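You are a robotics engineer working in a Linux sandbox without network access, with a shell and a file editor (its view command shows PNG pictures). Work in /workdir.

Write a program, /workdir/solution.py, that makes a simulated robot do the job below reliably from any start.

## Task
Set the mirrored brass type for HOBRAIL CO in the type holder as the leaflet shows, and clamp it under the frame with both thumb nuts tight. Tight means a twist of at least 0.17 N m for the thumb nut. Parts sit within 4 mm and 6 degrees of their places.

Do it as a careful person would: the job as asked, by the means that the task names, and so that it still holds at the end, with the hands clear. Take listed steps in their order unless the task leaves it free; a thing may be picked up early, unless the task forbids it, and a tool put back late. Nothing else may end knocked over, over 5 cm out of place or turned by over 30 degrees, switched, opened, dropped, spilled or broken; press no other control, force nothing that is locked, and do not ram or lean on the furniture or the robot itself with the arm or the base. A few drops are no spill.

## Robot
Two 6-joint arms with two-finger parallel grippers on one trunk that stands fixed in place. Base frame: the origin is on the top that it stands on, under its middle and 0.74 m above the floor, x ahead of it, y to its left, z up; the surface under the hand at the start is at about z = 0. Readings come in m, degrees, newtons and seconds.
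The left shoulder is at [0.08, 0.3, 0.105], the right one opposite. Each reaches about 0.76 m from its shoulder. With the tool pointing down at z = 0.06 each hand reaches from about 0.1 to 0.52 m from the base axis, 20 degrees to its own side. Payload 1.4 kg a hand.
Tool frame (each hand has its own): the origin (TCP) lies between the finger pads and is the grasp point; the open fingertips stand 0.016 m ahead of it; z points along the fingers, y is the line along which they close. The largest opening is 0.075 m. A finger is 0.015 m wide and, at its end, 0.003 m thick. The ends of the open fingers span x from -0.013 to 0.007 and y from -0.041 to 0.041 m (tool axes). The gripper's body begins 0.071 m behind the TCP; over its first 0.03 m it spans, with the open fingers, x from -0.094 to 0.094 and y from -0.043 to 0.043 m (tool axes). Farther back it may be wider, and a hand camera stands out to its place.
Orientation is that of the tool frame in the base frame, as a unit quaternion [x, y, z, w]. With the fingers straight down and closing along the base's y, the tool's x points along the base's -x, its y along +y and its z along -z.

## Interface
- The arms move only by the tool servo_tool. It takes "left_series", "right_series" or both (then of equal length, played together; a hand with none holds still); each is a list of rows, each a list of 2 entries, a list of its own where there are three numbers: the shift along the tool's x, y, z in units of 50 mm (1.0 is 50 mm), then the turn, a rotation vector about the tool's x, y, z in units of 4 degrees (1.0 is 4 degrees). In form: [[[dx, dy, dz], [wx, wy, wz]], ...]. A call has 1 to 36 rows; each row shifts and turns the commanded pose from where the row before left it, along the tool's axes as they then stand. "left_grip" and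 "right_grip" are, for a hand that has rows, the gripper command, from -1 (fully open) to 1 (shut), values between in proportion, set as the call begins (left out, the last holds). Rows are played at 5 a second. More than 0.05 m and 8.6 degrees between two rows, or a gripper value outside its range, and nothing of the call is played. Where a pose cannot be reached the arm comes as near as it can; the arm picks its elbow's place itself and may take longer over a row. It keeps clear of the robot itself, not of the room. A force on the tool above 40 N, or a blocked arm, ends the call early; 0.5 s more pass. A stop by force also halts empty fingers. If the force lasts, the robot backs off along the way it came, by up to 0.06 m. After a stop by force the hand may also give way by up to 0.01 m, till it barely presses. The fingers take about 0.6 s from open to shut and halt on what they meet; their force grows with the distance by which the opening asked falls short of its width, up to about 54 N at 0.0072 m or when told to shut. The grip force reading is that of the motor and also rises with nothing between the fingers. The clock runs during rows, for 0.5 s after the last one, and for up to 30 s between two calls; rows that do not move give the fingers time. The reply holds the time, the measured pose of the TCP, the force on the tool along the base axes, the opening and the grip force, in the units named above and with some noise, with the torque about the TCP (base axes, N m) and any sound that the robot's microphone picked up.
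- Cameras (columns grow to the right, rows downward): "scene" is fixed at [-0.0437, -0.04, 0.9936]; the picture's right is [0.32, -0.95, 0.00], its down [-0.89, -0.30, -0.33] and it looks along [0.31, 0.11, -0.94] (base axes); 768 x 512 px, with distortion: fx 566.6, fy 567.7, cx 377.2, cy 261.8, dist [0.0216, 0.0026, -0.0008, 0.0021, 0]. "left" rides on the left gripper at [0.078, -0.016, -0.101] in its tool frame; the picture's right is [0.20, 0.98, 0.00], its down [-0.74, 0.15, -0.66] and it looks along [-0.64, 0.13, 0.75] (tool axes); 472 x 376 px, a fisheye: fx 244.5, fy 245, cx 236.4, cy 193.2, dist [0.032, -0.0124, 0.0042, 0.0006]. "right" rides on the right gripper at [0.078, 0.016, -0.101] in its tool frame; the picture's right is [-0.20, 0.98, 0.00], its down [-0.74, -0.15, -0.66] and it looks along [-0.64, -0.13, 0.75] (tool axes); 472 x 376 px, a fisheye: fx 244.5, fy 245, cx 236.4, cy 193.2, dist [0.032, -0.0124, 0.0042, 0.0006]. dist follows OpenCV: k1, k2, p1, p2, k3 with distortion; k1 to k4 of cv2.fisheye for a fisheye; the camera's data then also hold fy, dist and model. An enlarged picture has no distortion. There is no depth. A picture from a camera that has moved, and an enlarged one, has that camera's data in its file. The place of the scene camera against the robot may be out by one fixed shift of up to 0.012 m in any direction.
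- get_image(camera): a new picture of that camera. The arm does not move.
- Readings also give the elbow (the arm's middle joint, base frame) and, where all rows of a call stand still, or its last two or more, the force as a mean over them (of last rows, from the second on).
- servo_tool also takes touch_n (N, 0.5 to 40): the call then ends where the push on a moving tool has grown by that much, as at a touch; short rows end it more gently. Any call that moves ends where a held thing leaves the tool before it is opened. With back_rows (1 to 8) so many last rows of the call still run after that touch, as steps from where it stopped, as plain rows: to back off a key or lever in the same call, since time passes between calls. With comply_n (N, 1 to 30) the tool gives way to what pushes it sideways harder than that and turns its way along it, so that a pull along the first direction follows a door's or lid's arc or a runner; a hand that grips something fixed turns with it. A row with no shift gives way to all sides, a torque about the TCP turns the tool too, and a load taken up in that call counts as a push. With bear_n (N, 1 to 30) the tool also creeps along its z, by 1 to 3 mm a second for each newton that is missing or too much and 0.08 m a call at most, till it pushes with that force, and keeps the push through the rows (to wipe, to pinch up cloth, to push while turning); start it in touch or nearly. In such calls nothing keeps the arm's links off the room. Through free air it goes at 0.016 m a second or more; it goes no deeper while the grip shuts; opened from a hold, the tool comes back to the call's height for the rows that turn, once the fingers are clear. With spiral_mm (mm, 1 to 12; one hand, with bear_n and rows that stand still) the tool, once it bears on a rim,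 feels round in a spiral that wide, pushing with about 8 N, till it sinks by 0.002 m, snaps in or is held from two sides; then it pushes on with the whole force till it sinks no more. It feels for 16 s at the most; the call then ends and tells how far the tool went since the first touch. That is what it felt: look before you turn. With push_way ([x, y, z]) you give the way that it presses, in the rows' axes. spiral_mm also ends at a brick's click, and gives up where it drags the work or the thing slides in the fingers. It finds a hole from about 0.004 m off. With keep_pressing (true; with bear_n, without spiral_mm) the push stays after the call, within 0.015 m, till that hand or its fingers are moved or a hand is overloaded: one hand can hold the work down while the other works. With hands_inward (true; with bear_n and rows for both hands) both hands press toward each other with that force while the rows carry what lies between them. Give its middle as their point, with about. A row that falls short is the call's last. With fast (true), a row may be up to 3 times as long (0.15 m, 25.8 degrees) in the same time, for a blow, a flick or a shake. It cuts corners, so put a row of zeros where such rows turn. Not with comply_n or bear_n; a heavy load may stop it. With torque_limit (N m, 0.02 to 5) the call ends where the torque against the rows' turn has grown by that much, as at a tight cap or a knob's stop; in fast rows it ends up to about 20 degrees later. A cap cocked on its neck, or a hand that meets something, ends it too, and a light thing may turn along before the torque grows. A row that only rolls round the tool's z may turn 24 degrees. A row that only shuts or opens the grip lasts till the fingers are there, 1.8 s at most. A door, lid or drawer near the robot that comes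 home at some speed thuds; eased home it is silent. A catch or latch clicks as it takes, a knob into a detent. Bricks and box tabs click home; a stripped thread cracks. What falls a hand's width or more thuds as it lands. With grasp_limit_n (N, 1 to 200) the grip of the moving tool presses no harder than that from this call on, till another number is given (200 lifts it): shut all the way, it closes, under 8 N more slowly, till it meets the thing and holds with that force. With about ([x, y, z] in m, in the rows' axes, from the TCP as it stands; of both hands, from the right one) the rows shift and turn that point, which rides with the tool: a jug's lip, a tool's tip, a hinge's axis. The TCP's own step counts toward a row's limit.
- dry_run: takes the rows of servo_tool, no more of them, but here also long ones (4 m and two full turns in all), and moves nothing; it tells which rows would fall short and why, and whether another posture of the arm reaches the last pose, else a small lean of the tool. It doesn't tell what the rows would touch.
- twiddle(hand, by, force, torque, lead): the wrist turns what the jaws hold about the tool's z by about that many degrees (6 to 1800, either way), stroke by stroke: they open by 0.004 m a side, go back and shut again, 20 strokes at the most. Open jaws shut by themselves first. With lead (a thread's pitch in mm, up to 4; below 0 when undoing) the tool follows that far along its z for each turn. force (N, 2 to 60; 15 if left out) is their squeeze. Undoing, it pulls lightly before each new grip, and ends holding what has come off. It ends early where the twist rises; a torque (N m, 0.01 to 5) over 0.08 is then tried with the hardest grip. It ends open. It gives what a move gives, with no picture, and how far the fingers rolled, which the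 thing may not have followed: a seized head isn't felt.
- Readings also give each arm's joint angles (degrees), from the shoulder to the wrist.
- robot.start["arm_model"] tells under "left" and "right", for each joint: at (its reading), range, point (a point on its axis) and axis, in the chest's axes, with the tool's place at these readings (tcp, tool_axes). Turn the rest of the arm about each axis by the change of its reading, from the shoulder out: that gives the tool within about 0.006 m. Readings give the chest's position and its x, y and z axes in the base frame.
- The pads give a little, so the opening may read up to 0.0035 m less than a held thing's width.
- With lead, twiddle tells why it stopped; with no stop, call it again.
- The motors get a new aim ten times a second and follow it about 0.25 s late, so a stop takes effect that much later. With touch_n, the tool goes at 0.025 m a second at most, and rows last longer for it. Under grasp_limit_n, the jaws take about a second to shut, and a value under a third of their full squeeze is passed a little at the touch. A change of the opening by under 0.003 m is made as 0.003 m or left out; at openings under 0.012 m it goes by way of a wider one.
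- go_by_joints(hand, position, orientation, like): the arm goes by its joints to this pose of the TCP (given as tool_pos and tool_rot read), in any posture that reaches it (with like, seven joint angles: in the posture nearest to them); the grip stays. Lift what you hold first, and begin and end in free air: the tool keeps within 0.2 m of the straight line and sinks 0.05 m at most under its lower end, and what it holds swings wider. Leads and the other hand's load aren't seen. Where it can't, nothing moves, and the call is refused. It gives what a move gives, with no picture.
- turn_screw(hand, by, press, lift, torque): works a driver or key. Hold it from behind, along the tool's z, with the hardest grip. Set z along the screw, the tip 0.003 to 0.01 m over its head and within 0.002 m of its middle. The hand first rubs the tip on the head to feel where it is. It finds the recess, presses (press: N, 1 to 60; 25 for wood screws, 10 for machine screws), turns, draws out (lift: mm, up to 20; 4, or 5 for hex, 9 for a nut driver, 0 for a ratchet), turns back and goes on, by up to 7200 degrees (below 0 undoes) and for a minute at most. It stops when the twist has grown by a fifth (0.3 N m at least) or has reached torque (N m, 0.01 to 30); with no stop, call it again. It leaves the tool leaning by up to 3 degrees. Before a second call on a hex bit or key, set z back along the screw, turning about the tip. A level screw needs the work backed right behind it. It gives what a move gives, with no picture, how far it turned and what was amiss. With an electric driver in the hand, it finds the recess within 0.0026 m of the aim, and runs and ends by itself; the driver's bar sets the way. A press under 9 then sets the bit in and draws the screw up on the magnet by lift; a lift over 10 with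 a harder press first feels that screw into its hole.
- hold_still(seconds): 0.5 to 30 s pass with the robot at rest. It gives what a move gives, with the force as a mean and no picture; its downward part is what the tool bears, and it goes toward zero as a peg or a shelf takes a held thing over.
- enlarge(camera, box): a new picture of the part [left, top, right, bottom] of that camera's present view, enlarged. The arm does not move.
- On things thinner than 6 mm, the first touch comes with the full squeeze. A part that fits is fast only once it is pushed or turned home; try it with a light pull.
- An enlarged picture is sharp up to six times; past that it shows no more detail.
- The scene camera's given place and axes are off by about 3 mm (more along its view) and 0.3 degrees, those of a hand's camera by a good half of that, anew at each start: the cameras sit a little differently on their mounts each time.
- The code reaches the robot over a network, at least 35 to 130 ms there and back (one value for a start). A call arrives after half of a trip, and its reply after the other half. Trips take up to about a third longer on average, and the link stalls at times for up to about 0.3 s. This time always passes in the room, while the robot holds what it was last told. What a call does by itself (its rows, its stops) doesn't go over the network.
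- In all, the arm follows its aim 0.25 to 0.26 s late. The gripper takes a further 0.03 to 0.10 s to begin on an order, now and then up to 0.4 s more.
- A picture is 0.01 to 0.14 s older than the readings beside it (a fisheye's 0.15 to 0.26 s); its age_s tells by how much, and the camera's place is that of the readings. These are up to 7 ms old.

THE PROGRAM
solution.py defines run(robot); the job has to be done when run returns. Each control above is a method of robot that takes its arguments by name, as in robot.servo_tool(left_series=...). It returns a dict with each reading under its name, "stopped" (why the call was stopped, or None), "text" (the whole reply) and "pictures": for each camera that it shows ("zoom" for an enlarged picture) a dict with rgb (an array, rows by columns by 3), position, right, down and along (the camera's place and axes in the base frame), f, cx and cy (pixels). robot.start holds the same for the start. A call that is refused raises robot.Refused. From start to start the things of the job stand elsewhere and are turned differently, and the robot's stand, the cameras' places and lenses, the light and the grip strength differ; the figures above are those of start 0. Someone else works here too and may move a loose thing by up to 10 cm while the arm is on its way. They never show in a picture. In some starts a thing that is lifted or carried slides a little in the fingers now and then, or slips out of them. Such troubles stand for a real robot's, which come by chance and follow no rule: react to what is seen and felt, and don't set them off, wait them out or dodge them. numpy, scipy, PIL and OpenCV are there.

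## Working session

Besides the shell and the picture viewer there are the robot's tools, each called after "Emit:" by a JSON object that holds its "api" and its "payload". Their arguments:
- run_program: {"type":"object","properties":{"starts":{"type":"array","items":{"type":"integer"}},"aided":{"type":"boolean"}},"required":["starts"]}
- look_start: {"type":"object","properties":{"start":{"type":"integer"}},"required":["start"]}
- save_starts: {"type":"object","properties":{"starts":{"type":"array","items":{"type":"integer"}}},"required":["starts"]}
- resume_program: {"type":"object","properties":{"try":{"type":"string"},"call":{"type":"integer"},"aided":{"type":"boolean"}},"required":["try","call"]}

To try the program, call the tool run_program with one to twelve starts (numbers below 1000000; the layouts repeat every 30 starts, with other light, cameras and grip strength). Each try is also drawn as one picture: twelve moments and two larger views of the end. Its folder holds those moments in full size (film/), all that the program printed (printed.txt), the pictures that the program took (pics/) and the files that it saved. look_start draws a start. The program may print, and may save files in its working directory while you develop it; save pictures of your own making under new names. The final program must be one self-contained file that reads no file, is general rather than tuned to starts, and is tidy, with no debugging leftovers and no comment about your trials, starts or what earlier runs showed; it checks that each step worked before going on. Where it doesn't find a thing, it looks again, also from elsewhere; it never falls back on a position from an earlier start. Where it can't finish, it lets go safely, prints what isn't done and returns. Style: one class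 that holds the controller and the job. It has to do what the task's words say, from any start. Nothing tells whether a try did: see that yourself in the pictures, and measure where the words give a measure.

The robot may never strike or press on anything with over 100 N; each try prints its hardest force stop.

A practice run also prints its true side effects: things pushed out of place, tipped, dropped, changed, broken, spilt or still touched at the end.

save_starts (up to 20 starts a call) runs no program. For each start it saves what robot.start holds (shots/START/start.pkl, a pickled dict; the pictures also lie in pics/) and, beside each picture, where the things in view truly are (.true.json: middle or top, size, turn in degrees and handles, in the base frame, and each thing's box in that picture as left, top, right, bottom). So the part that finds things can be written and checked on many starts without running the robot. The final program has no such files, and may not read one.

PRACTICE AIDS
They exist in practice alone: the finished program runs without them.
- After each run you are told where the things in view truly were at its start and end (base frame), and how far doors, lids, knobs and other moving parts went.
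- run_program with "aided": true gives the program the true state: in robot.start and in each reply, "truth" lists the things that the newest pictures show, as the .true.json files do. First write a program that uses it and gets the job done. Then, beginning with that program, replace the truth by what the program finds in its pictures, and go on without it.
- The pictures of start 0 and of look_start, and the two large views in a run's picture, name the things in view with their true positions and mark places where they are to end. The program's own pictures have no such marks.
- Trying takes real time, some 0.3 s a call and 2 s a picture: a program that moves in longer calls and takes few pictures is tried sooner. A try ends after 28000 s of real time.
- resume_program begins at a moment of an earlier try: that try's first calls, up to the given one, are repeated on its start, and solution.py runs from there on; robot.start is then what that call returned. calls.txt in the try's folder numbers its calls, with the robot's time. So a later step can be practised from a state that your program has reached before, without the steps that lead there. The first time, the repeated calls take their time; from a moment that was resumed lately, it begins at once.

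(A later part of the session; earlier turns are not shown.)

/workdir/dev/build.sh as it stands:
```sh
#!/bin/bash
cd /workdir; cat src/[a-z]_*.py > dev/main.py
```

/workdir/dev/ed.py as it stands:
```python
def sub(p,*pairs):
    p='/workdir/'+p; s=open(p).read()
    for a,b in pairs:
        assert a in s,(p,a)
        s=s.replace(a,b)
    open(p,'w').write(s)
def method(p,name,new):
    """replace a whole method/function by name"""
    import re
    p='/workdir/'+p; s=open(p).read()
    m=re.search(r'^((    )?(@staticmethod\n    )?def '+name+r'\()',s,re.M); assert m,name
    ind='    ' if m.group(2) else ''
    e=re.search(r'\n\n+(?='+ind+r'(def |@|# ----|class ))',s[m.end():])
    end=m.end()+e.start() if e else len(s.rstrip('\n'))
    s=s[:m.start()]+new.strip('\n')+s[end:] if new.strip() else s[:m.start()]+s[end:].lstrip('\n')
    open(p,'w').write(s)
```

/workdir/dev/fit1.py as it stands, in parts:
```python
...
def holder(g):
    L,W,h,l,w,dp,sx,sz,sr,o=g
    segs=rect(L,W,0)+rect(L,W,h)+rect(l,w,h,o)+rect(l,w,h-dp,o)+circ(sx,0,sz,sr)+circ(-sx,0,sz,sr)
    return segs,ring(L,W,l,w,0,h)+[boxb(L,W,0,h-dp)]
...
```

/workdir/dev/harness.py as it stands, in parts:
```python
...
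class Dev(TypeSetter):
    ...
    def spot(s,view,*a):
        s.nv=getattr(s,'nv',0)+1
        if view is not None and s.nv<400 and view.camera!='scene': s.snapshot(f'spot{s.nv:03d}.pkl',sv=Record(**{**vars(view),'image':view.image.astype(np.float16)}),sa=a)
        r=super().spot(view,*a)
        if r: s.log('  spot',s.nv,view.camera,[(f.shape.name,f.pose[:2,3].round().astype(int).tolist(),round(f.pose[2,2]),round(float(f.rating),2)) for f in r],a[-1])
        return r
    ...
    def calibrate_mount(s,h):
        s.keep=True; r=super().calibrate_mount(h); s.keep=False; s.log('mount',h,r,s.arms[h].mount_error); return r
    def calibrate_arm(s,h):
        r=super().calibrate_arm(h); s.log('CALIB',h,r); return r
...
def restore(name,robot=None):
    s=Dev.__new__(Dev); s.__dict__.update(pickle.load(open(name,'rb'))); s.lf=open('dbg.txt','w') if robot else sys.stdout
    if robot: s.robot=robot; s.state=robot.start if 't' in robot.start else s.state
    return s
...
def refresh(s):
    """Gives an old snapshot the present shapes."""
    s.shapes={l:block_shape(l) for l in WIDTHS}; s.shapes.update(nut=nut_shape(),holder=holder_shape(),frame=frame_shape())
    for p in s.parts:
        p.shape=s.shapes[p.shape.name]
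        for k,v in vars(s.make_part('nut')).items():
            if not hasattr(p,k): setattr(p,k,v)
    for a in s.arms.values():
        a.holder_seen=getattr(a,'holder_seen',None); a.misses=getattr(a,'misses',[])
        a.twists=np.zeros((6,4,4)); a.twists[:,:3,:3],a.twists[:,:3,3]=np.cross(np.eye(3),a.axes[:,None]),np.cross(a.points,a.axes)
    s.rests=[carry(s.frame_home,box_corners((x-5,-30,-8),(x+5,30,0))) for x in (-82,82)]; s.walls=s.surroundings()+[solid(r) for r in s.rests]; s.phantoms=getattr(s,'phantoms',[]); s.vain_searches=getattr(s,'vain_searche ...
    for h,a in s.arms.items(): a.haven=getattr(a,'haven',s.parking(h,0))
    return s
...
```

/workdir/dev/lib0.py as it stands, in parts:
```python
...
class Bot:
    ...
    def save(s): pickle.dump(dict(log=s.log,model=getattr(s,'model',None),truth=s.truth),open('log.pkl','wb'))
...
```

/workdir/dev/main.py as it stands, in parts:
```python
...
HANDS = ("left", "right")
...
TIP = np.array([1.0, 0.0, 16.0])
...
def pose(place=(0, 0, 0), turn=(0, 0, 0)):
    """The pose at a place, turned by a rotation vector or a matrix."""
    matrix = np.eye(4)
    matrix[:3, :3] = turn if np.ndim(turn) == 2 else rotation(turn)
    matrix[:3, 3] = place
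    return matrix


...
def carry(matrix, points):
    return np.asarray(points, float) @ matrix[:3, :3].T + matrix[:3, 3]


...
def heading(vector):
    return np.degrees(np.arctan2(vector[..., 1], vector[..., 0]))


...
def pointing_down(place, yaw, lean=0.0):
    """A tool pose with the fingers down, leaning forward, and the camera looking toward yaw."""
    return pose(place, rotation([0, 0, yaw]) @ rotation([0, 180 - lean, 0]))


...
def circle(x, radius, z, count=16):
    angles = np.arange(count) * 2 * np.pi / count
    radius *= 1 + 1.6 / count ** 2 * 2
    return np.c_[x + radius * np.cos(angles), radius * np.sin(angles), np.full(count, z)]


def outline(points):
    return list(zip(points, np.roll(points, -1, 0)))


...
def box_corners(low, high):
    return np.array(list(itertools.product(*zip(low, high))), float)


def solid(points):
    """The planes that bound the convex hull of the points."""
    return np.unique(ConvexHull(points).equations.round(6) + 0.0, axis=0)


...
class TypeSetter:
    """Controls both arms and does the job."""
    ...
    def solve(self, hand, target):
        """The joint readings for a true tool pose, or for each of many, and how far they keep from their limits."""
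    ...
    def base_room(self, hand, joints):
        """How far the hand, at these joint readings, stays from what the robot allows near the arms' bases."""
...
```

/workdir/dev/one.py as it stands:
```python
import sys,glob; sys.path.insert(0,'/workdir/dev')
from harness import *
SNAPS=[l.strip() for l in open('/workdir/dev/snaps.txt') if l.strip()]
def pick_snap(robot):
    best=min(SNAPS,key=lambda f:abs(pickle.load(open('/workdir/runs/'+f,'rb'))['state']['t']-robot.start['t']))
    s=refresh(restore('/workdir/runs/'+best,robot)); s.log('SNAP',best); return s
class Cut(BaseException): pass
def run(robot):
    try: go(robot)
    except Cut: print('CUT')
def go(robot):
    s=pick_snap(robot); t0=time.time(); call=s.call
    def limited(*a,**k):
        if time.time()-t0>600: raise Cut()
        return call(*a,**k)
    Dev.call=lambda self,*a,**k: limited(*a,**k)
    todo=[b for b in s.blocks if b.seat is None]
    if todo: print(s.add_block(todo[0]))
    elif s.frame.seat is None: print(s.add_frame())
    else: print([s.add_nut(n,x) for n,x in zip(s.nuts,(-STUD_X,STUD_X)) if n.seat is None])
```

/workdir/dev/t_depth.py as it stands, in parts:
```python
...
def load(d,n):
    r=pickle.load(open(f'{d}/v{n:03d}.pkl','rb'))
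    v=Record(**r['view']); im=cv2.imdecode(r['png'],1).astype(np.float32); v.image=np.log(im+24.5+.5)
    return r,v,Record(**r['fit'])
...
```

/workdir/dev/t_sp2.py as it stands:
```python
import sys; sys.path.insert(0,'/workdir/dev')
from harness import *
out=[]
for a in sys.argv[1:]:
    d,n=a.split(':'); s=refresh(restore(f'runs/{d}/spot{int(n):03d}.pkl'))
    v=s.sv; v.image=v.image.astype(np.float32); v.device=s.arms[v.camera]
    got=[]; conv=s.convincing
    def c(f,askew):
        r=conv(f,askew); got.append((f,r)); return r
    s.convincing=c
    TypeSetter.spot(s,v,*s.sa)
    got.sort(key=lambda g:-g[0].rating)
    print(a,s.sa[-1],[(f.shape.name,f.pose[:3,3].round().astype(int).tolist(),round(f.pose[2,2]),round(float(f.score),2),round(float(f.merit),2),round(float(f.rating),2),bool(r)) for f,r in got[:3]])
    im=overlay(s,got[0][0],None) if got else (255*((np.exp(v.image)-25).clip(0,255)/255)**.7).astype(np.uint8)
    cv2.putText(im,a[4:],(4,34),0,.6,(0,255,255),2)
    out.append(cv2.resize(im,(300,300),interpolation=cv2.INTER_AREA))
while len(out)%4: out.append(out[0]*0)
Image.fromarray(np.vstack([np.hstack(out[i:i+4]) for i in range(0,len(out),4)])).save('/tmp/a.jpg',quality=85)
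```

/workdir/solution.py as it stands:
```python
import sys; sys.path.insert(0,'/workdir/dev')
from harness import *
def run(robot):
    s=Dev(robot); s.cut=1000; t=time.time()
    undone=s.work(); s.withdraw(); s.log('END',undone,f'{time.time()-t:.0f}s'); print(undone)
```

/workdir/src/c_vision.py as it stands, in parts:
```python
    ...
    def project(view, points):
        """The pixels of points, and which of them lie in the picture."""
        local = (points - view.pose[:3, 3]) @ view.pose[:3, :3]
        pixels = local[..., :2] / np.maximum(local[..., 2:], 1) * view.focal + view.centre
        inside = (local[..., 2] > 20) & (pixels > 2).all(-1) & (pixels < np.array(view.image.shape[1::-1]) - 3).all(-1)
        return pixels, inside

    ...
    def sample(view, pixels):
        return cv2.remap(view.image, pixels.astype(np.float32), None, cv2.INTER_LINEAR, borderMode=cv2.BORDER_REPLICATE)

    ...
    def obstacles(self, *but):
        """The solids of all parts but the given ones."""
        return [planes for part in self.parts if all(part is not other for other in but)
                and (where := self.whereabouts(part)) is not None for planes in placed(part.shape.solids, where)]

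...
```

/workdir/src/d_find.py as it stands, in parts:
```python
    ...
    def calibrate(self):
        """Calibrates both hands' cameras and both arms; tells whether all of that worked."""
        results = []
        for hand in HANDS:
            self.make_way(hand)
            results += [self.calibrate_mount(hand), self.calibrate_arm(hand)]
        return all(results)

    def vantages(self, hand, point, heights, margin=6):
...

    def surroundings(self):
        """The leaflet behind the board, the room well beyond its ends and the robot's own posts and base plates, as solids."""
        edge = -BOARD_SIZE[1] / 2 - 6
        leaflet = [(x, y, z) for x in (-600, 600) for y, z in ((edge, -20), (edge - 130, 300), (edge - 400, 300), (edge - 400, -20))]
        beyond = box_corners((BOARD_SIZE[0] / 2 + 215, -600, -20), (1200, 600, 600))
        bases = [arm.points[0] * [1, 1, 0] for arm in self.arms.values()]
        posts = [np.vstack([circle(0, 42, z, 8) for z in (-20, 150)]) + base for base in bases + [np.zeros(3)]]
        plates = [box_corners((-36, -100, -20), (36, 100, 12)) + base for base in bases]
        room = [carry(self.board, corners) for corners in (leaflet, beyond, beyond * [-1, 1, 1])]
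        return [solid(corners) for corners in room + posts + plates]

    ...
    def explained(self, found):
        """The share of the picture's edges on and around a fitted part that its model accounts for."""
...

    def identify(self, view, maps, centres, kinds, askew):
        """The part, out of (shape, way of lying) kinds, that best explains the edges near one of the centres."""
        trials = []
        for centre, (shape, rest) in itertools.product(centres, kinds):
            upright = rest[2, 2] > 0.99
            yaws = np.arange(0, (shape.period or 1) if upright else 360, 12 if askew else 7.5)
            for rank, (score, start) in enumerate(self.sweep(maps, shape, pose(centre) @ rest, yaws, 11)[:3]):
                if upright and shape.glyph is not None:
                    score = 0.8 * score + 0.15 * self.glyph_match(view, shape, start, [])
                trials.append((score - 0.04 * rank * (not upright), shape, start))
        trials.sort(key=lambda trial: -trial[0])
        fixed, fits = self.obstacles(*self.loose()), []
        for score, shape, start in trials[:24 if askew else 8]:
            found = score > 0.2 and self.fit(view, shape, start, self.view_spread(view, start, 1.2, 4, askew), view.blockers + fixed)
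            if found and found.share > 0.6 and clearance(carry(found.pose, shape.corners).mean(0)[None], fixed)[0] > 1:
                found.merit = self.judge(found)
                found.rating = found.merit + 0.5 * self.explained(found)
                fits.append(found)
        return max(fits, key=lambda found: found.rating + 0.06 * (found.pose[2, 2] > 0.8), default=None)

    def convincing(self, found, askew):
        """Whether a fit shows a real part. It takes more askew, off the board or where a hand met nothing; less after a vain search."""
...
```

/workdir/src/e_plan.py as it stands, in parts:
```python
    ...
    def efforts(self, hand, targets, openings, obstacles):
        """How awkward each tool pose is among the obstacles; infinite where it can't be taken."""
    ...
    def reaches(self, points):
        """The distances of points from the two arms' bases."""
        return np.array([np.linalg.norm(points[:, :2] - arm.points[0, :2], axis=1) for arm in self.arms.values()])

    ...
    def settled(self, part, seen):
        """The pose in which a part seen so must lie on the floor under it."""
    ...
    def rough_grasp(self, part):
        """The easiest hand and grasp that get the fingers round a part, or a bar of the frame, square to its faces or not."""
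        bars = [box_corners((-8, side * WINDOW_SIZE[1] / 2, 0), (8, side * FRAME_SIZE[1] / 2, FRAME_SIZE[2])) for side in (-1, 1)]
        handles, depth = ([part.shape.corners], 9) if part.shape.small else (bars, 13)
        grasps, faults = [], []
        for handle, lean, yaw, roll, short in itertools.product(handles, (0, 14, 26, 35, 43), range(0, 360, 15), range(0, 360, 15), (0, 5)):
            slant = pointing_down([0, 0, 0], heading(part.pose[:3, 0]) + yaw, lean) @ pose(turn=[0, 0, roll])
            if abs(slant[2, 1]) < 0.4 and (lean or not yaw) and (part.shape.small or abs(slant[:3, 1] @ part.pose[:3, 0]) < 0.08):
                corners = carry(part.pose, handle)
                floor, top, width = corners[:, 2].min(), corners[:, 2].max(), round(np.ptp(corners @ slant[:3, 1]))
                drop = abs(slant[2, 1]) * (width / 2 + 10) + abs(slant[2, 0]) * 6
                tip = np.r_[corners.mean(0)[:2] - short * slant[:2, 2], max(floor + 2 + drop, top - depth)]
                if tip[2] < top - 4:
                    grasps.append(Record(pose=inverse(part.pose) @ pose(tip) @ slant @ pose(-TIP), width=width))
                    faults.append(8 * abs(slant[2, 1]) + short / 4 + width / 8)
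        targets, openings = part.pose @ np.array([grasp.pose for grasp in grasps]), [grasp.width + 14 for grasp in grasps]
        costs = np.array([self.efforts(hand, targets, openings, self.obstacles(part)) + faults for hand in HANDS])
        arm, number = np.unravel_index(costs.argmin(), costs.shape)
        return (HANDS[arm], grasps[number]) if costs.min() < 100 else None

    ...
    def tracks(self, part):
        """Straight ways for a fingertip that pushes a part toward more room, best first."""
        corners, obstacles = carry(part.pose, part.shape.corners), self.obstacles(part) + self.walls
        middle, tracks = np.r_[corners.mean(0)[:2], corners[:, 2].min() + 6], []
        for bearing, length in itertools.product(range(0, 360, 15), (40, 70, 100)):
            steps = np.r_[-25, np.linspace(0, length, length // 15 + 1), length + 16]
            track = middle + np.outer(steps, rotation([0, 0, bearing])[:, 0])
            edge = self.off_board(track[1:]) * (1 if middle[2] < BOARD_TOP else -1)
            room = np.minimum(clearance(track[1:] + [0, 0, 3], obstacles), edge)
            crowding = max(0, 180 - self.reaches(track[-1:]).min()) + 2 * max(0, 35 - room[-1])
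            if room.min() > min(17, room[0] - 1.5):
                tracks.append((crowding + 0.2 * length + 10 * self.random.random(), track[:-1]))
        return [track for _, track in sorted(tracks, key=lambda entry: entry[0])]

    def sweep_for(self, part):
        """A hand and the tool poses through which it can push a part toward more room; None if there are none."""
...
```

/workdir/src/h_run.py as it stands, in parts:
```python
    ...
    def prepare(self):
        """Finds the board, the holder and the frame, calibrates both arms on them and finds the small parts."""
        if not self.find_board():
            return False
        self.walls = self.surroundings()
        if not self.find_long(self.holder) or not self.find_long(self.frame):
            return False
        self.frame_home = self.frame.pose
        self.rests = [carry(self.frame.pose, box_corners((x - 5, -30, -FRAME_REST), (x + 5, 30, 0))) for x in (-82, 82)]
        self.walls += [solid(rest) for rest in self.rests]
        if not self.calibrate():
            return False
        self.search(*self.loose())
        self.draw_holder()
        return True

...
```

```bash
cd /workdir; dev/build.sh; cat > dev/t_rk.py <<'E'
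import sys; sys.path.insert(0,'/workdir/dev')
from harness import *
for f in ('071_start52/spot155','071_start22/spot211'):
    s=refresh(restore(f'runs/{f}.pkl'))
    print(f,[ (t['centre'],t['yaw'],t['size']) for t in s.truth if 'spacer' in t['name']])
    H=[t for t in s.truth if 'holder' in t['name']]
    print(' holder off',s.holder.pose[:2,3]-np.array(H[0]['centre'][:2])*1000 if H else None)
    for h in HANDS: print(' ',h,s.arms[h].errors.round(1),np.sqrt(np.diag(s.arms[h].spread))[9:].round(1),s.arms[h].points[0])
    print(s.arms['left'].limits.T)
E
python3 dev/t_rk.py; sleep 200; cat /tmp/sp0.txt /tmp/sp1.txt
```

```text
071_start52/spot155 [([0.154, 0.301, 0.007], -21.0, [0.013, 0.022, 0.023])]
 holder off [-1.65 -0.66]
  left [-0.1 -0.2 -0.8  1.8  1.9  3.9  0.3  0.6  0.8  1.6 -4.3  1.1] [0.8 0.8 1.3] [ 60.2 300.   64.1]
  right [-1.2 -0.9 -1.2  0.9 -1.4 -4.7  0.9  1.3  0.5 -1.3  3.1  1. ] [0.9 0.9 1.3] [  60.2 -300.    64.1]
[[-148.  -88.    2.  -88.    2. -118.]
 [ 173.  118.  175.   88.  178.  118.]]
071_start22/spot211 [([0.154, 0.301, 0.007], -21.0, [0.013, 0.022, 0.023])]
 holder off [11.98  4.83]
  left [-0.2  0.4 -1.2  1.9  1.8  2.9  0.2  0.3 -0.2 13.6  5.6  0.9] [0.8 0.8 1.3] [ 60.1 300.   64.1]
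  right [-0.7 -0.8 -0.4  1.2 -1.3 -4.1  1.2 -0.4  0.1 11.   7.8  1.4] [1.7 1.2 1.4] [  60.1 -300.    64.1]
[[-148.  -88.    2.  -88.    2. -118.]
 [ 173.  118.  175.   88.  178.  118.]]
89 runs/068_start69/spot023.pkl
95 runs/068_start63/spot023.pkl
```

```bash
cd /workdir; cat > dev/t_sp4.py <<'E'
import pickle,numpy as np,cv2
from PIL import Image
R=pickle.load(open('/tmp/sp0.pkl','rb'))+pickle.load(open('/tmp/sp1.pkl','rb'))
def feat(r):
    p=r['patch'].astype(np.float32); p=cv2.GaussianBlur(p,(0,0),2)
    hull=cv2.convexHull(r['cs'].astype(np.float32))[:,0]
    per=np.vstack([np.linspace(a,b,max(1,int(np.linalg.norm(b-a)/4)),endpoint=False) for a,b in zip(hull,np.roll(hull,-1,0))])
    c=per.mean(0)
    S=lambda k: cv2.remap(p,(c+(per-c)*k)[None].astype(np.float32),None,cv2.INTER_LINEAR)[0]
    i5,i7,o=S(.5),S(.75),S(1.35)
    d=np.maximum(abs(i5-o).max(1),abs(i7-o).max(1))
    inner=np.median(np.vstack([S(.3),i5]),0); 
    chroma=inner[0]-inner[2]
    return np.quantile(d,.15),np.quantile(d,.3),chroma,np.quantile(abs(o-inner).max(1),.2)
rows=[]
for r in R:
    r['ft']=feat(r)
R=[r for r in R if r['rating']>1.0]
R.sort(key=lambda r:(r['d']>28,-r['rating']))
print(len(R),sum(r['d']<=28 for r in R))
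ims=[]
for k,r in enumerate(R):
    im=(255*((np.exp(r['patch'].astype(np.float32))-25).clip(0,255)/255)**.7).astype(np.uint8)[15:-15,15:-15].copy()
    cv2.polylines(im,[cv2.convexHull(np.int32(r['cs']-15))],True,(255,0,0),1)
    im=cv2.resize(im,(100,100),interpolation=cv2.INTER_AREA)
    cv2.putText(im,f"{r['manner'][0]}{r['rating']:.2f}{'+' if r['ok'] else ''}",(1,11),0,.4,(0,255,0) if r['d']<=28 else (255,255,0),1)
    cv2.putText(im,f"{r['ft'][0]:.2f} {r['ft'][3]:.2f} {r['ft'][2]:.1f}",(1,96),0,.36,(0,255,255),1)
    ims.append(im)
ims=ims[:120]
while len(ims)%12: ims.append(ims[0]*0)
Image.fromarray(np.vstack([np.hstack(ims[i:i+12]) for i in range(0,len(ims),12)])).save('/tmp/a.jpg',quality=88)
E
python3 dev/t_sp4.py
```

```text
146 79
```

View /tmp/a.jpg

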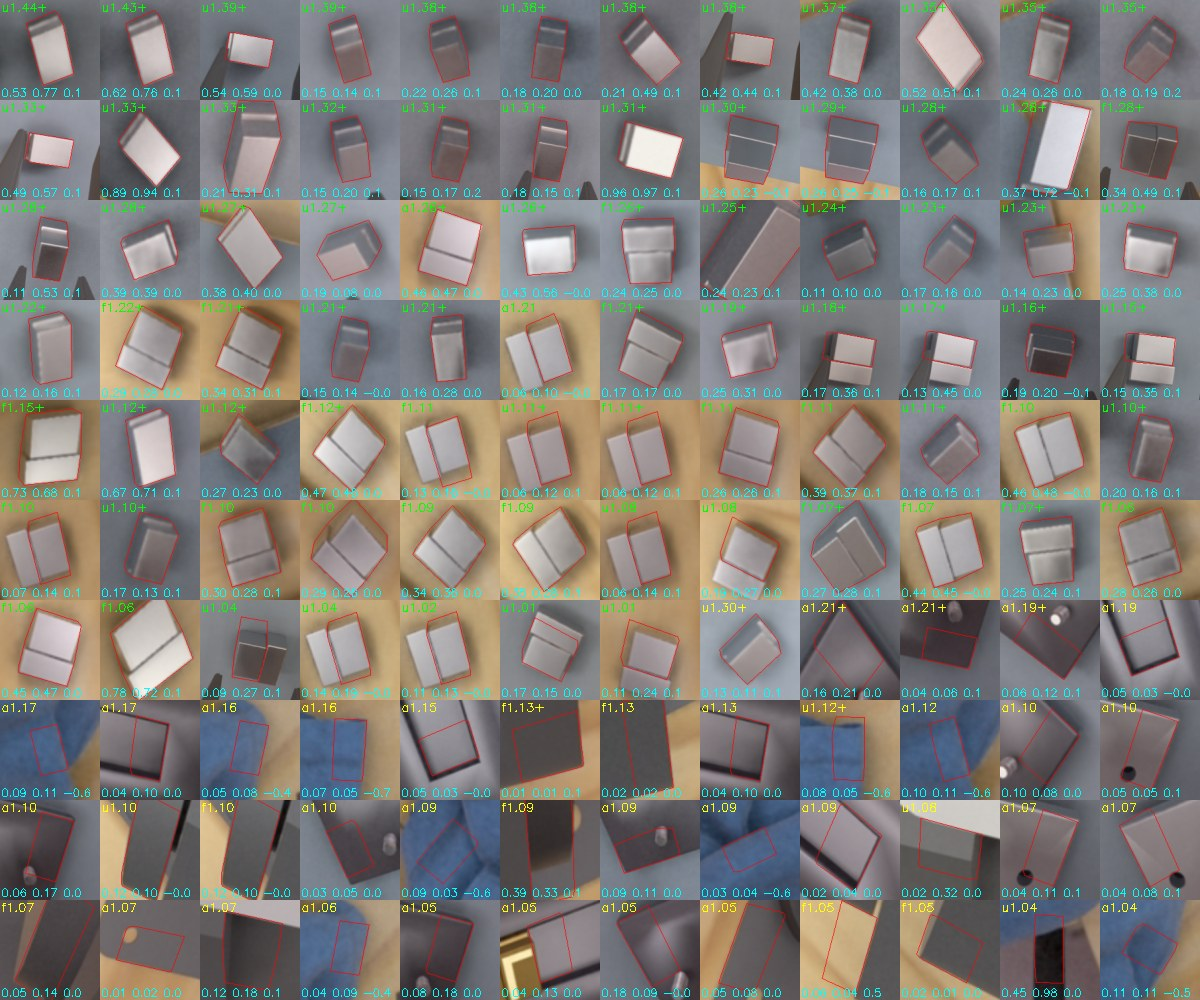

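```bash
cd /workdir; python3 - <<'E'
import sys; sys.path.insert(0,'dev')
from ed import *
sub('src/d_find.py',('''    def identify(self''','''    def standout(self, found):
        """How much a fitted part differs in colour from what lies around it, on nearly all its sides."""
        view = found.view
        hull = cv2.convexHull(np.float32(self.project(view, carry(found.pose, found.shape.corners))[0]))[:, 0]
        rim = np.vstack([np.linspace(a, b, int(np.linalg.norm(b - a) / 2) + 1, endpoint=False) for a, b in outline(hull)])
        *inner, outer = self.sample(view, rim.mean(0) + np.multiply.outer([0.5, 0.75, 1.35], rim - rim.mean(0)))
        return np.quantile(abs(inner - outer).max((0, 2)), 0.15)

    def identify(self'''),
('''                found.rating = found.merit + 0.5 * self.explained(found)
''','''                found.rating = found.merit + 0.5 * self.explained(found)
                if not shape.brass:
                    # The corner of any grey thing has the edges of a spacer, but it doesn't stand alone.
                    found.rating += 0.8 * min(0.25, self.standout(found)) - 0.12
'''),
('''    def surroundings(self):
        """The leaflet behind the board, the room well beyond its ends and the robot's own posts and base plates, as solids."""
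''','''    def bases(self):
        """Where the two arms stand on the table."""
        return np.array([(arm.points[0] + arm.errors[9:]) * [1, 1, 0] for arm in self.arms.values()])

    def surroundings(self):
        """The leaflet, the room well beyond the board's ends, the frame's rests and the robot's posts and base plates, as solids."""
'''),
('''        bases = [arm.points[0] * [1, 1, 0] for arm in self.arms.values()]
        posts = [np.vstack([circle(0, 42, z, 8) for z in (-20, 150)]) + base for base in bases + [np.zeros(3)]]
        plates = [box_corners((-36, -100, -20), (36, 100, 12)) + base for base in bases]
''','''        posts = [np.vstack([circle(0, 42, z, 8) for z in (-20, 150)]) + base for base in [*self.bases(), np.zeros(3)]]
        plates = [box_corners((-36, -100, -20), (36, 100, 12)) + base for base in self.bases()]
'''),
('room + posts + plates]','room + self.rests + posts + plates]'),
('''            results += [self.calibrate_mount(hand), self.calibrate_arm(hand)]
''','''            results += [self.calibrate_mount(hand), self.calibrate_arm(hand)]
        self.walls = self.surroundings()
'''))
sub('src/e_plan.py',('np.array([np.linalg.norm(points[:, :2] - arm.points[0, :2], axis=1) for arm in self.arms.values()])','np.linalg.norm((points - self.bases()[:, None])[..., :2], axis=-1)'))
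sub('src/h_run.py',('''        self.walls += [solid(rest) for rest in self.rests]
''',''))
sub('dev/harness.py',('s.walls=s.surroundings()+[solid(r) for r in s.rests];','s.walls=s.surroundings();'))
E
dev/build.sh; python3 dev/t_sp2.py 071_start22:54 071_start22:96 071_start22:166 071_start22:211 071_start22:251 071_start22:126 071_start52:52 071_start52:68 071_start52:112 071_start52:115 071_start52:155 071_start52:195
cat > dev/t_rk.py <<'E'
import sys; sys.path.insert(0,'/workdir/dev')
from harness import *
for f in ('071_start52/spot155','071_start22/spot096'):
    s=refresh(restore(f'runs/{f}.pkl')); v=s.sv; v.image=v.image.astype(np.float32); v.device=s.arms[v.camera]
    fo=TypeSetter.spot(s,v,*s.sa)[0]; p=s.blocks[7]; p.pose=s.settled(p,fo.pose)
    m=carry(p.pose,p.shape.corners).mean(0); print(f,m,s.reaches(m[None]).ravel(), p.pose[:3,:3].round(2).tolist())
    t=time.time(); print(' rough',s.rough_grasp(p),time.time()-t)
    tr=s.tracks(p); print(' tracks',[(round(heading(k[-1]-k[0])),round(np.linalg.norm(k[-1]-k[1]))) for k in tr])
    t=time.time(); w=s.sweep_for(p); print(' sweep',w and (w[0],carry(w[1][0],TIP),carry(w[1][-1],TIP),w[1][0][:3,2]),time.time()-t)
E
python3 dev/t_rk.py
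```

```text
071_start22:54 flat [('_', [176, 308, 2], 0, 0.77, 0.77, 1.18, True), ('_', [95, 350, 24], -1, 0.75, 0.75, 1.17, False), ('_', [114, 328, 23], -1, 0.71, 0.71, 1.03, False)]
071_start22:96 flat [('_', [175, 308, 3], 0, 0.75, 0.75, 1.19, True), ('_', [97, 279, 2], 1, 0.62, 0.62, 0.9, False), ('_', [112, 326, -2], 1, 0.51, 0.51, 0.82, False)]
071_start22:166 flat [('_', [174, 307, 5], 0, 0.74, 0.74, 1.17, True), ('_', [96, 387, -1], 1, 0.35, 0.34, 0.72, False), ('_', [93, 286, -1], 1, 0.45, 0.45, 0.66, False)]
071_start22:211 flat [('_', [174, 308, 5], 0, 0.79, 0.79, 1.23, True), ('_', [95, 280, 23], -1, 0.56, 0.56, 0.72, False), ('_', [93, 389, 0], 1, 0.31, 0.31, 0.7, False)]
071_start22:251 flat [('_', [142, 409, 4], 0, 0.76, 0.76, 1.19, True), ('_', [85, 322, 23], -1, 0.4, 0.36, 0.7, False), ('_', [99, 397, 12], 0, 0.32, 0.31, 0.54, False)]
071_start22:126 askew [('_', [267, 222, 46], 1, 0.87, 0.87, 1.24, True), ('_', [280, 131, 61], -1, 0.87, 0.72, 0.99, False), ('_', [269, 223, 45], -1, 0.65, 0.65, 0.95, False)]
071_start52:52 flat [('_', [161, 298, 3], 0, 0.75, 0.75, 1.14, True), ('_', [97, 320, 26], -1, 0.68, 0.68, 1.03, False), ('_', [74, 337, 12], 0, 0.75, 0.71, 1.0, False)]
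071_start52:68 upright [('_', [230, -417, 0], 1, 0.71, 0.71, 1.06, False), ('_', [180, -327, 17], 1, 0.49, 0.49, 0.76, False), ('_', [298, -424, 2], 1, 0.51, 0.43, 0.75, False)]
071_start52:112 flat [('_', [160, 296, 3], 0, 0.72, 0.72, 1.15, True), ('_', [79, 376, 24], -1, 0.43, 0.43, 0.8, False), ('_', [106, 334, 23], -1, 0.54, 0.39, 0.73, False)]
071_start52:115 askew [('_', [302, -471, 14], -1, 0.74, 0.74, 1.13, False), ('_', [230, -417, 15], -1, 0.79, 0.79, 1.1, False), ('_', [291, -432, 14], -1, 0.79, 0.79, 1.08, False)]
071_start52:155 flat [('_', [161, 297, 3], 0, 0.79, 0.79, 1.2, True), ('_', [90, 264, 2], 1, 0.74, 0.74, 1.03, False), ('_', [110, 275, 23], -1, 0.8, 0.65, 0.98, False)]
071_start52:195 flat [('_', [160, 297, 2], 0, 0.76, 0.76, 1.18, False), ('_', [82, 384, 12], 0, 0.49, 0.49, 0.93, False), ('_', [91, 313, 0], 1, 0.44, 0.43, 0.72, False)]
071_start52/spot155 [149.92 296.79   6.63] [ 88.17 600.61] [[0.0, -0.01, -1.0], [0.01, -1.0, 0.01], [-1.0, -0.01, -0.0]]
 rough None 1.0537970066070557
 tracks [(90, 100), (-90, 100), (105, 70), (-90, 70), (-105, 40), (105, 100), (90, 70), (105, 40), (-105, 70), (-105, 100), (-90, 40), (90, 40), (120, 40), (-120, 40)]
 sweep None 16.407921314239502
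071_start22/spot096 [164.15 308.35   6.5 ] [ 90.53 607.73] [[-0.0, -0.04, -1.0], [0.0, -1.0, 0.04], [-1.0, 0.0, 0.0]]
 rough None 0.9987161159515381
 tracks [(-90, 100), (90, 100), (90, 70), (-90, 70), (105, 40), (105, 100), (105, 70), (-105, 40), (90, 40), (-105, 100), (-105, 70), (-90, 40), (120, 40), (-120, 40)]
 sweep ('left', array([164.15, 283.35,   6.  ]), array([164.15, 408.35,   6.  ]), array([-0.58,  0.09, -0.81])) 0.9020209312438965
```

```bash
cd /workdir; cat > dev/t_rk2.py <<'E'
import sys; sys.path.insert(0,'/workdir/dev')
from harness import *
s=refresh(restore('runs/071_start52/spot155.pkl'))
opts=[(lean,yaw,roll) for lean in (20,28,32,36,40,45,54) for yaw in range(120,241,15) for roll in range(0,360,15)]
S=np.array([pointing_down([0,0,0],y,l)@pose(turn=[0,0,r])@pose(-TIP) for l,y,r in opts])
b=s.bases()[0]
for r in (80,84,88,92,96,100,105):
  for z in (6,10):
    T=pose(b+[r,0,z])@S
    J,sl=s.solve('left',T); sl2=s.solve('left',pose([0,0,42])@T)[1]+3; lo,hi=s.arms['left'].limits.T
    k=np.argmax(np.minimum(sl,sl2)); e=s.efforts('left',T,[6]*len(T),s.obstacles(s.blocks[7]))
    print(r,z,opts[k],f'slack {sl[k]:.1f} up {sl2[k]:.1f} base {s.base_room("left",J[k])+5:.1f}',np.minimum(J[k]-lo,hi-J[k]).round(0),'effort',e.min().round(1),opts[e.argmin()],(e<12).sum())
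E
python3 dev/t_rk2.py
```

```text
80 6 (36, 210, 165) slack 16.0 up 13.7 base 16.0 [126. 100.  38.  22.  82. 101.] effort 3.0 (32, 165, 120) 17
80 10 (28, 165, 135) slack 13.4 up 13.8 base 13.4 [148.  90.  36.  22.  83.  91.] effort 2.5 (32, 180, 135) 53
84 6 (28, 165, 135) slack 15.6 up 14.8 base 15.6 [148.  91.  37.  23.  83.  91.] effort 3.2 (32, 180, 240) 13
84 10 (28, 165, 135) slack 16.1 up 13.8 base 16.1 [148.  91.  37.  22.  83.  91.] effort 2.3 (28, 180, 135) 59
88 6 (28, 210, 165) slack 15.8 up 15.8 base 15.8 [127.  92.  36.  24.  82.  99.] effort 2.9 (28, 210, 255) 3
88 10 (28, 210, 165) slack 15.9 up 14.8 base 15.9 [127.  92.  37.  23.  82.  99.] effort 2.2 (28, 165, 120) 82
92 6 (28, 210, 165) slack 19.3 up 15.8 base 19.3 [128.  93.  37.  24.  82.  98.] effort 2.3 (20, 165, 120) 16
92 10 (28, 210, 165) slack 19.5 up 14.8 base 19.5 [128.  93.  38.  23.  82.  98.] effort 2.1 (28, 210, 255) 101
96 6 (28, 210, 165) slack 22.9 up 15.9 base 22.9 [128.  94.  38.  24.  81.  98.] effort inf (20, 120, 0) 0
96 10 (20, 195, 150) slack 15.2 up 16.5 base 15.2 [134.  84.  35.  25.  86.  91.] effort 2.2 (20, 150, 105) 10
100 6 (20, 195, 150) slack 18.8 up 17.7 base 18.8 [134.  86.  35.  26.  86.  91.] effort inf (20, 120, 0) 0
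100 10 (20, 210, 165) slack 17.8 up 17.3 base 17.8 [129.  85.  35.  26.  82.  96.] effort 2.0 (20, 150, 105) 17
105 6 (20, 135, 105) slack 20.9 up 18.6 base 20.9 [154.  81.  35.  27.  78.  84.] effort inf (20, 120, 0) 0
105 10 (20, 135, 105) slack 20.9 up 17.5 base 20.9 [154.  81.  35.  26.  78.  84.] effort inf (20, 120, 0) 0
```

```bash
cd /workdir; python3 - <<'E'
import sys; sys.path.insert(0,'dev')
from ed import *
sub('src/e_plan.py',('''        handles, depth = ([part.shape.corners], 9) if part.shape.small else (bars, 13)
''','''        handles, depths = ([part.shape.corners], (9, 5)) if part.shape.small else (bars, (13,))
'''),('''        for handle, lean, yaw, roll, short in itertools.product(handles, (0, 14, 26, 35, 43), range(0, 360, 15), range(0, 360, 15), (0, 5)):
''','''        angles = range(0, 360, 15)
        for handle, depth, short, lean, yaw, roll in itertools.product(handles, depths, (0, 5), (0, 14, 26, 35, 43), angles, angles):
'''),('short / 4 + width / 8)','short / 4 + (width - 4 * depth) / 8)'),
('corners[:, 2].min() + 6], []','corners[:, 2].min() + 8], []'))
E
dev/build.sh; sed -i "s/print(' rough',s.rough_grasp(p),time.time()-t)/r=s.rough_grasp(p); print(' rough',r and (r[0],r[1].width,carry(p.pose@r[1].pose,TIP),(p.pose@r[1].pose)[:3,:3].T),time.time()-t)/" dev/t_rk.py; python3 dev/t_rk.py
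```

```text
071_start52/spot155 [149.92 296.79   6.63] [ 88.17 600.61] [[0.0, -0.01, -1.0], [0.01, -1.0, 0.01], [-1.0, -0.01, -0.0]]
 rough None 2.117318868637085
 tracks [(90, 100), (-90, 100), (105, 70), (-90, 70), (-105, 40), (105, 100), (90, 70), (105, 40), (-105, 70), (-105, 100), (-90, 40), (90, 40), (120, 40), (-120, 40)]
 sweep ('left', array([149.92, 321.79,   8.  ]), array([149.92, 196.79,   8.  ]), array([-0.43, -0.41, -0.81])) 0.8935983180999756
071_start22/spot096 [164.15 308.35   6.5 ] [ 90.53 607.73] [[-0.0, -0.04, -1.0], [0.0, -1.0, 0.04], [-1.0, 0.0, 0.0]]
 rough None 1.9330263137817383
 tracks [(-90, 100), (90, 100), (90, 70), (-90, 70), (105, 40), (105, 100), (105, 70), (-105, 40), (90, 40), (-105, 100), (-105, 70), (-90, 40), (120, 40), (-120, 40)]
 sweep ('left', array([164.15, 283.35,   8.  ]), array([164.15, 408.35,   8.  ]), array([-0.21,  0.55, -0.81])) 0.97216796875
```

```bash
cd /workdir; ls runs/071_start52/snap*; printf '071_start52/snap439.pkl\n071_start22/snap406.pkl\n' > dev/snaps.txt; cp dev/one.py solution.py
```

```text
runs/071_start52/snap122.pkl
runs/071_start52/snap161.pkl
runs/071_start52/snap197.pkl
runs/071_start52/snap260.pkl
runs/071_start52/snap307.pkl
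runs/071_start52/snap352.pkl
runs/071_start52/snap393.pkl
runs/071_start52/snap439.pkl
```

Emit:
{"api": "resume_program", "payload": {"try": "071_start52", "call": 439, "aided": true}}

```text
start 52: the program ran to its end; ended at 658 s after 0 calls; force stops 0; side effects: none; picture: runs/072_start52/film.png
truly, at the start (base frame, m): type holder middle [0.275, 0.09, 0.03], turned -90.0 degrees; letter h block middle [0.307, -0.286, 0.024], turned -43.0 degrees; letter o block middle [0.291, 0.441, 0.024], turned 151.0 degrees; letter b block middle [0.347, -0.161, 0.024], turned 3.0 degrees; letter r block middle [0.349, 0.402, 0.024], turned 37.0 degrees; letter a block middle [0.245, 0.337, 0.024], turned -15.0 degrees; letter i block middle [0.33, 0.061, 0.024], turned -110.0 degrees; letter l block middle [0.367, -0.081, 0.024], turned 150.0 degrees; spacer block middle [0.154, 0.301, 0.007], turned -21.0 degrees; letter c block middle [0.286, -0.229, 0.024], turned -7.0 degrees; letter o block middle [0.442, 0.222, 0.024], turned -153.0 degrees; clamp frame middle [0.38, 0.09, 0.024], turned -90.0 degrees; thumb nut middle [0.409, 0.272, 0.02], turned -124.0 degrees; thumb nut middle [0.431, 0.056, 0.02], turned 8.0 degrees; type board middle [0.345, 0.09, 0.01], turned -90.0 degrees; blue t-shirt middle [0.282, -0.519, 0.032], its own corners (two of the hem, then the upper outer ends) [[0.361, -0.515, 0.001], [0.289, -0.523, 0.001], [0.233, -0.421, 0.001], [0.337, -0.596, 0.001]], the middle of its top edge [0.198, -0.497, 0.005], 20% lying open
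truly, at the end (base frame, m): type holder middle [0.275, 0.09, 0.03], turned -90.0 degrees; letter h block middle [0.275, 0.012, 0.036], turned 90.0 degrees; letter o block middle [0.291, 0.441, 0.024], turned 151.0 degrees; letter b block middle [0.275, 0.049, 0.036], turned -90.0 degrees; letter r block middle [0.275, 0.065, 0.036], turned -90.0 degrees; letter a block middle [0.275, 0.085, 0.036], turned -90.0 degrees; letter i block middle [0.275, 0.102, 0.036], turned -90.0 degrees; letter l block middle [0.275, 0.115, 0.036], turned -90.0 degrees; spacer block middle [0.154, 0.301, 0.007], turned -21.0 degrees; letter c block middle [0.286, -0.229, 0.024], turned -7.0 degrees; letter o block middle [0.275, 0.031, 0.036], turned 90.0 degrees; clamp frame middle [0.38, 0.09, 0.024], turned -90.0 degrees; thumb nut middle [0.409, 0.272, 0.02], turned -123.0 degrees; thumb nut middle [0.431, 0.056, 0.02], turned 8.0 degrees; type board middle [0.345, 0.09, 0.01], turned -90.0 degrees; type leaflet middle [0.626, 0.07, 0.133], turned -90.0 degrees
```

```bash
cd /workdir; sed -i 's/s=pick_snap(robot); t0=time.time(); call=s.call/s=pick_snap(robot); t0=s.t0=time.time(); s.cut=1e9; call=s.call/' dev/one.py; cp dev/one.py solution.py; cat runs/072_start52/dbg.txt
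```

```text
[439 t=658] SNAP 071_start52/snap439.pkl
[439 t=658] PLAN _ [ 230. -417.    0.] ('right', 1, array([-0.26,  0.  , -0.97]), None) 0.1s
[439 t=658] END CUT
```

Emit:
{"api": "resume_program", "payload": {"try": "071_start52", "call": 439, "aided": true}}

```text
start 52: the program ran to its end; ended at 1225 s after 277 calls; force stops 1, the hardest at 47 N; side effects: none; picture: runs/073_start52/film.png
truly, at the start (base frame, m): type holder middle [0.275, 0.09, 0.03], turned -90.0 degrees; letter h block middle [0.307, -0.286, 0.024], turned -43.0 degrees; letter o block middle [0.291, 0.441, 0.024], turned 151.0 degrees; letter b block middle [0.347, -0.161, 0.024], turned 3.0 degrees; letter r block middle [0.349, 0.402, 0.024], turned 37.0 degrees; letter a block middle [0.245, 0.337, 0.024], turned -15.0 degrees; letter i block middle [0.33, 0.061, 0.024], turned -110.0 degrees; letter l block middle [0.367, -0.081, 0.024], turned 150.0 degrees; spacer block middle [0.154, 0.301, 0.007], turned -21.0 degrees; letter c block middle [0.286, -0.229, 0.024], turned -7.0 degrees; letter o block middle [0.442, 0.222, 0.024], turned -153.0 degrees; clamp frame middle [0.38, 0.09, 0.024], turned -90.0 degrees; thumb nut middle [0.409, 0.272, 0.02], turned -124.0 degrees; thumb nut middle [0.431, 0.056, 0.02], turned 8.0 degrees; type board middle [0.345, 0.09, 0.01], turned -90.0 degrees; blue t-shirt middle [0.282, -0.519, 0.032], its own corners (two of the hem, then the upper outer ends) [[0.361, -0.515, 0.001], [0.289, -0.523, 0.001], [0.233, -0.421, 0.001], [0.337, -0.596, 0.001]], the middle of its top edge [0.198, -0.497, 0.005], 20% lying open
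truly, at the end (base frame, m): type holder middle [0.275, 0.09, 0.03], turned -90.0 degrees; letter h block middle [0.275, 0.012, 0.036], turned 90.0 degrees; letter o block middle [0.291, 0.441, 0.024], turned 151.0 degrees; letter b block middle [0.275, 0.049, 0.036], turned -90.0 degrees; letter r block middle [0.275, 0.065, 0.036], turned -90.0 degrees; letter a block middle [0.275, 0.085, 0.036], turned -90.0 degrees; letter i block middle [0.275, 0.101, 0.036], turned -90.0 degrees; letter l block middle [0.275, 0.115, 0.036], turned -90.0 degrees; spacer block middle [0.275, 0.129, 0.036], turned -90.0 degrees; letter o block middle [0.275, 0.031, 0.036], turned 90.0 degrees; clamp frame middle [0.38, 0.09, 0.024], turned -90.0 degrees; thumb nut middle [0.431, 0.056, 0.02], turned 8.0 degrees; type board middle [0.345, 0.09, 0.01], turned -90.0 degrees; blue t-shirt middle [0.282, -0.519, 0.032], its own corners (two of the hem, then the upper outer ends) [[0.361, -0.515, 0.001], [0.289, -0.523, 0.001], [0.233, -0.421, 0.001], [0.337, -0.596, 0.001]], the middle of its top edge [0.198, -0.497, 0.005], 20% lying open; type leaflet middle [0.626, 0.07, 0.133], turned -90.0 degrees
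True
```

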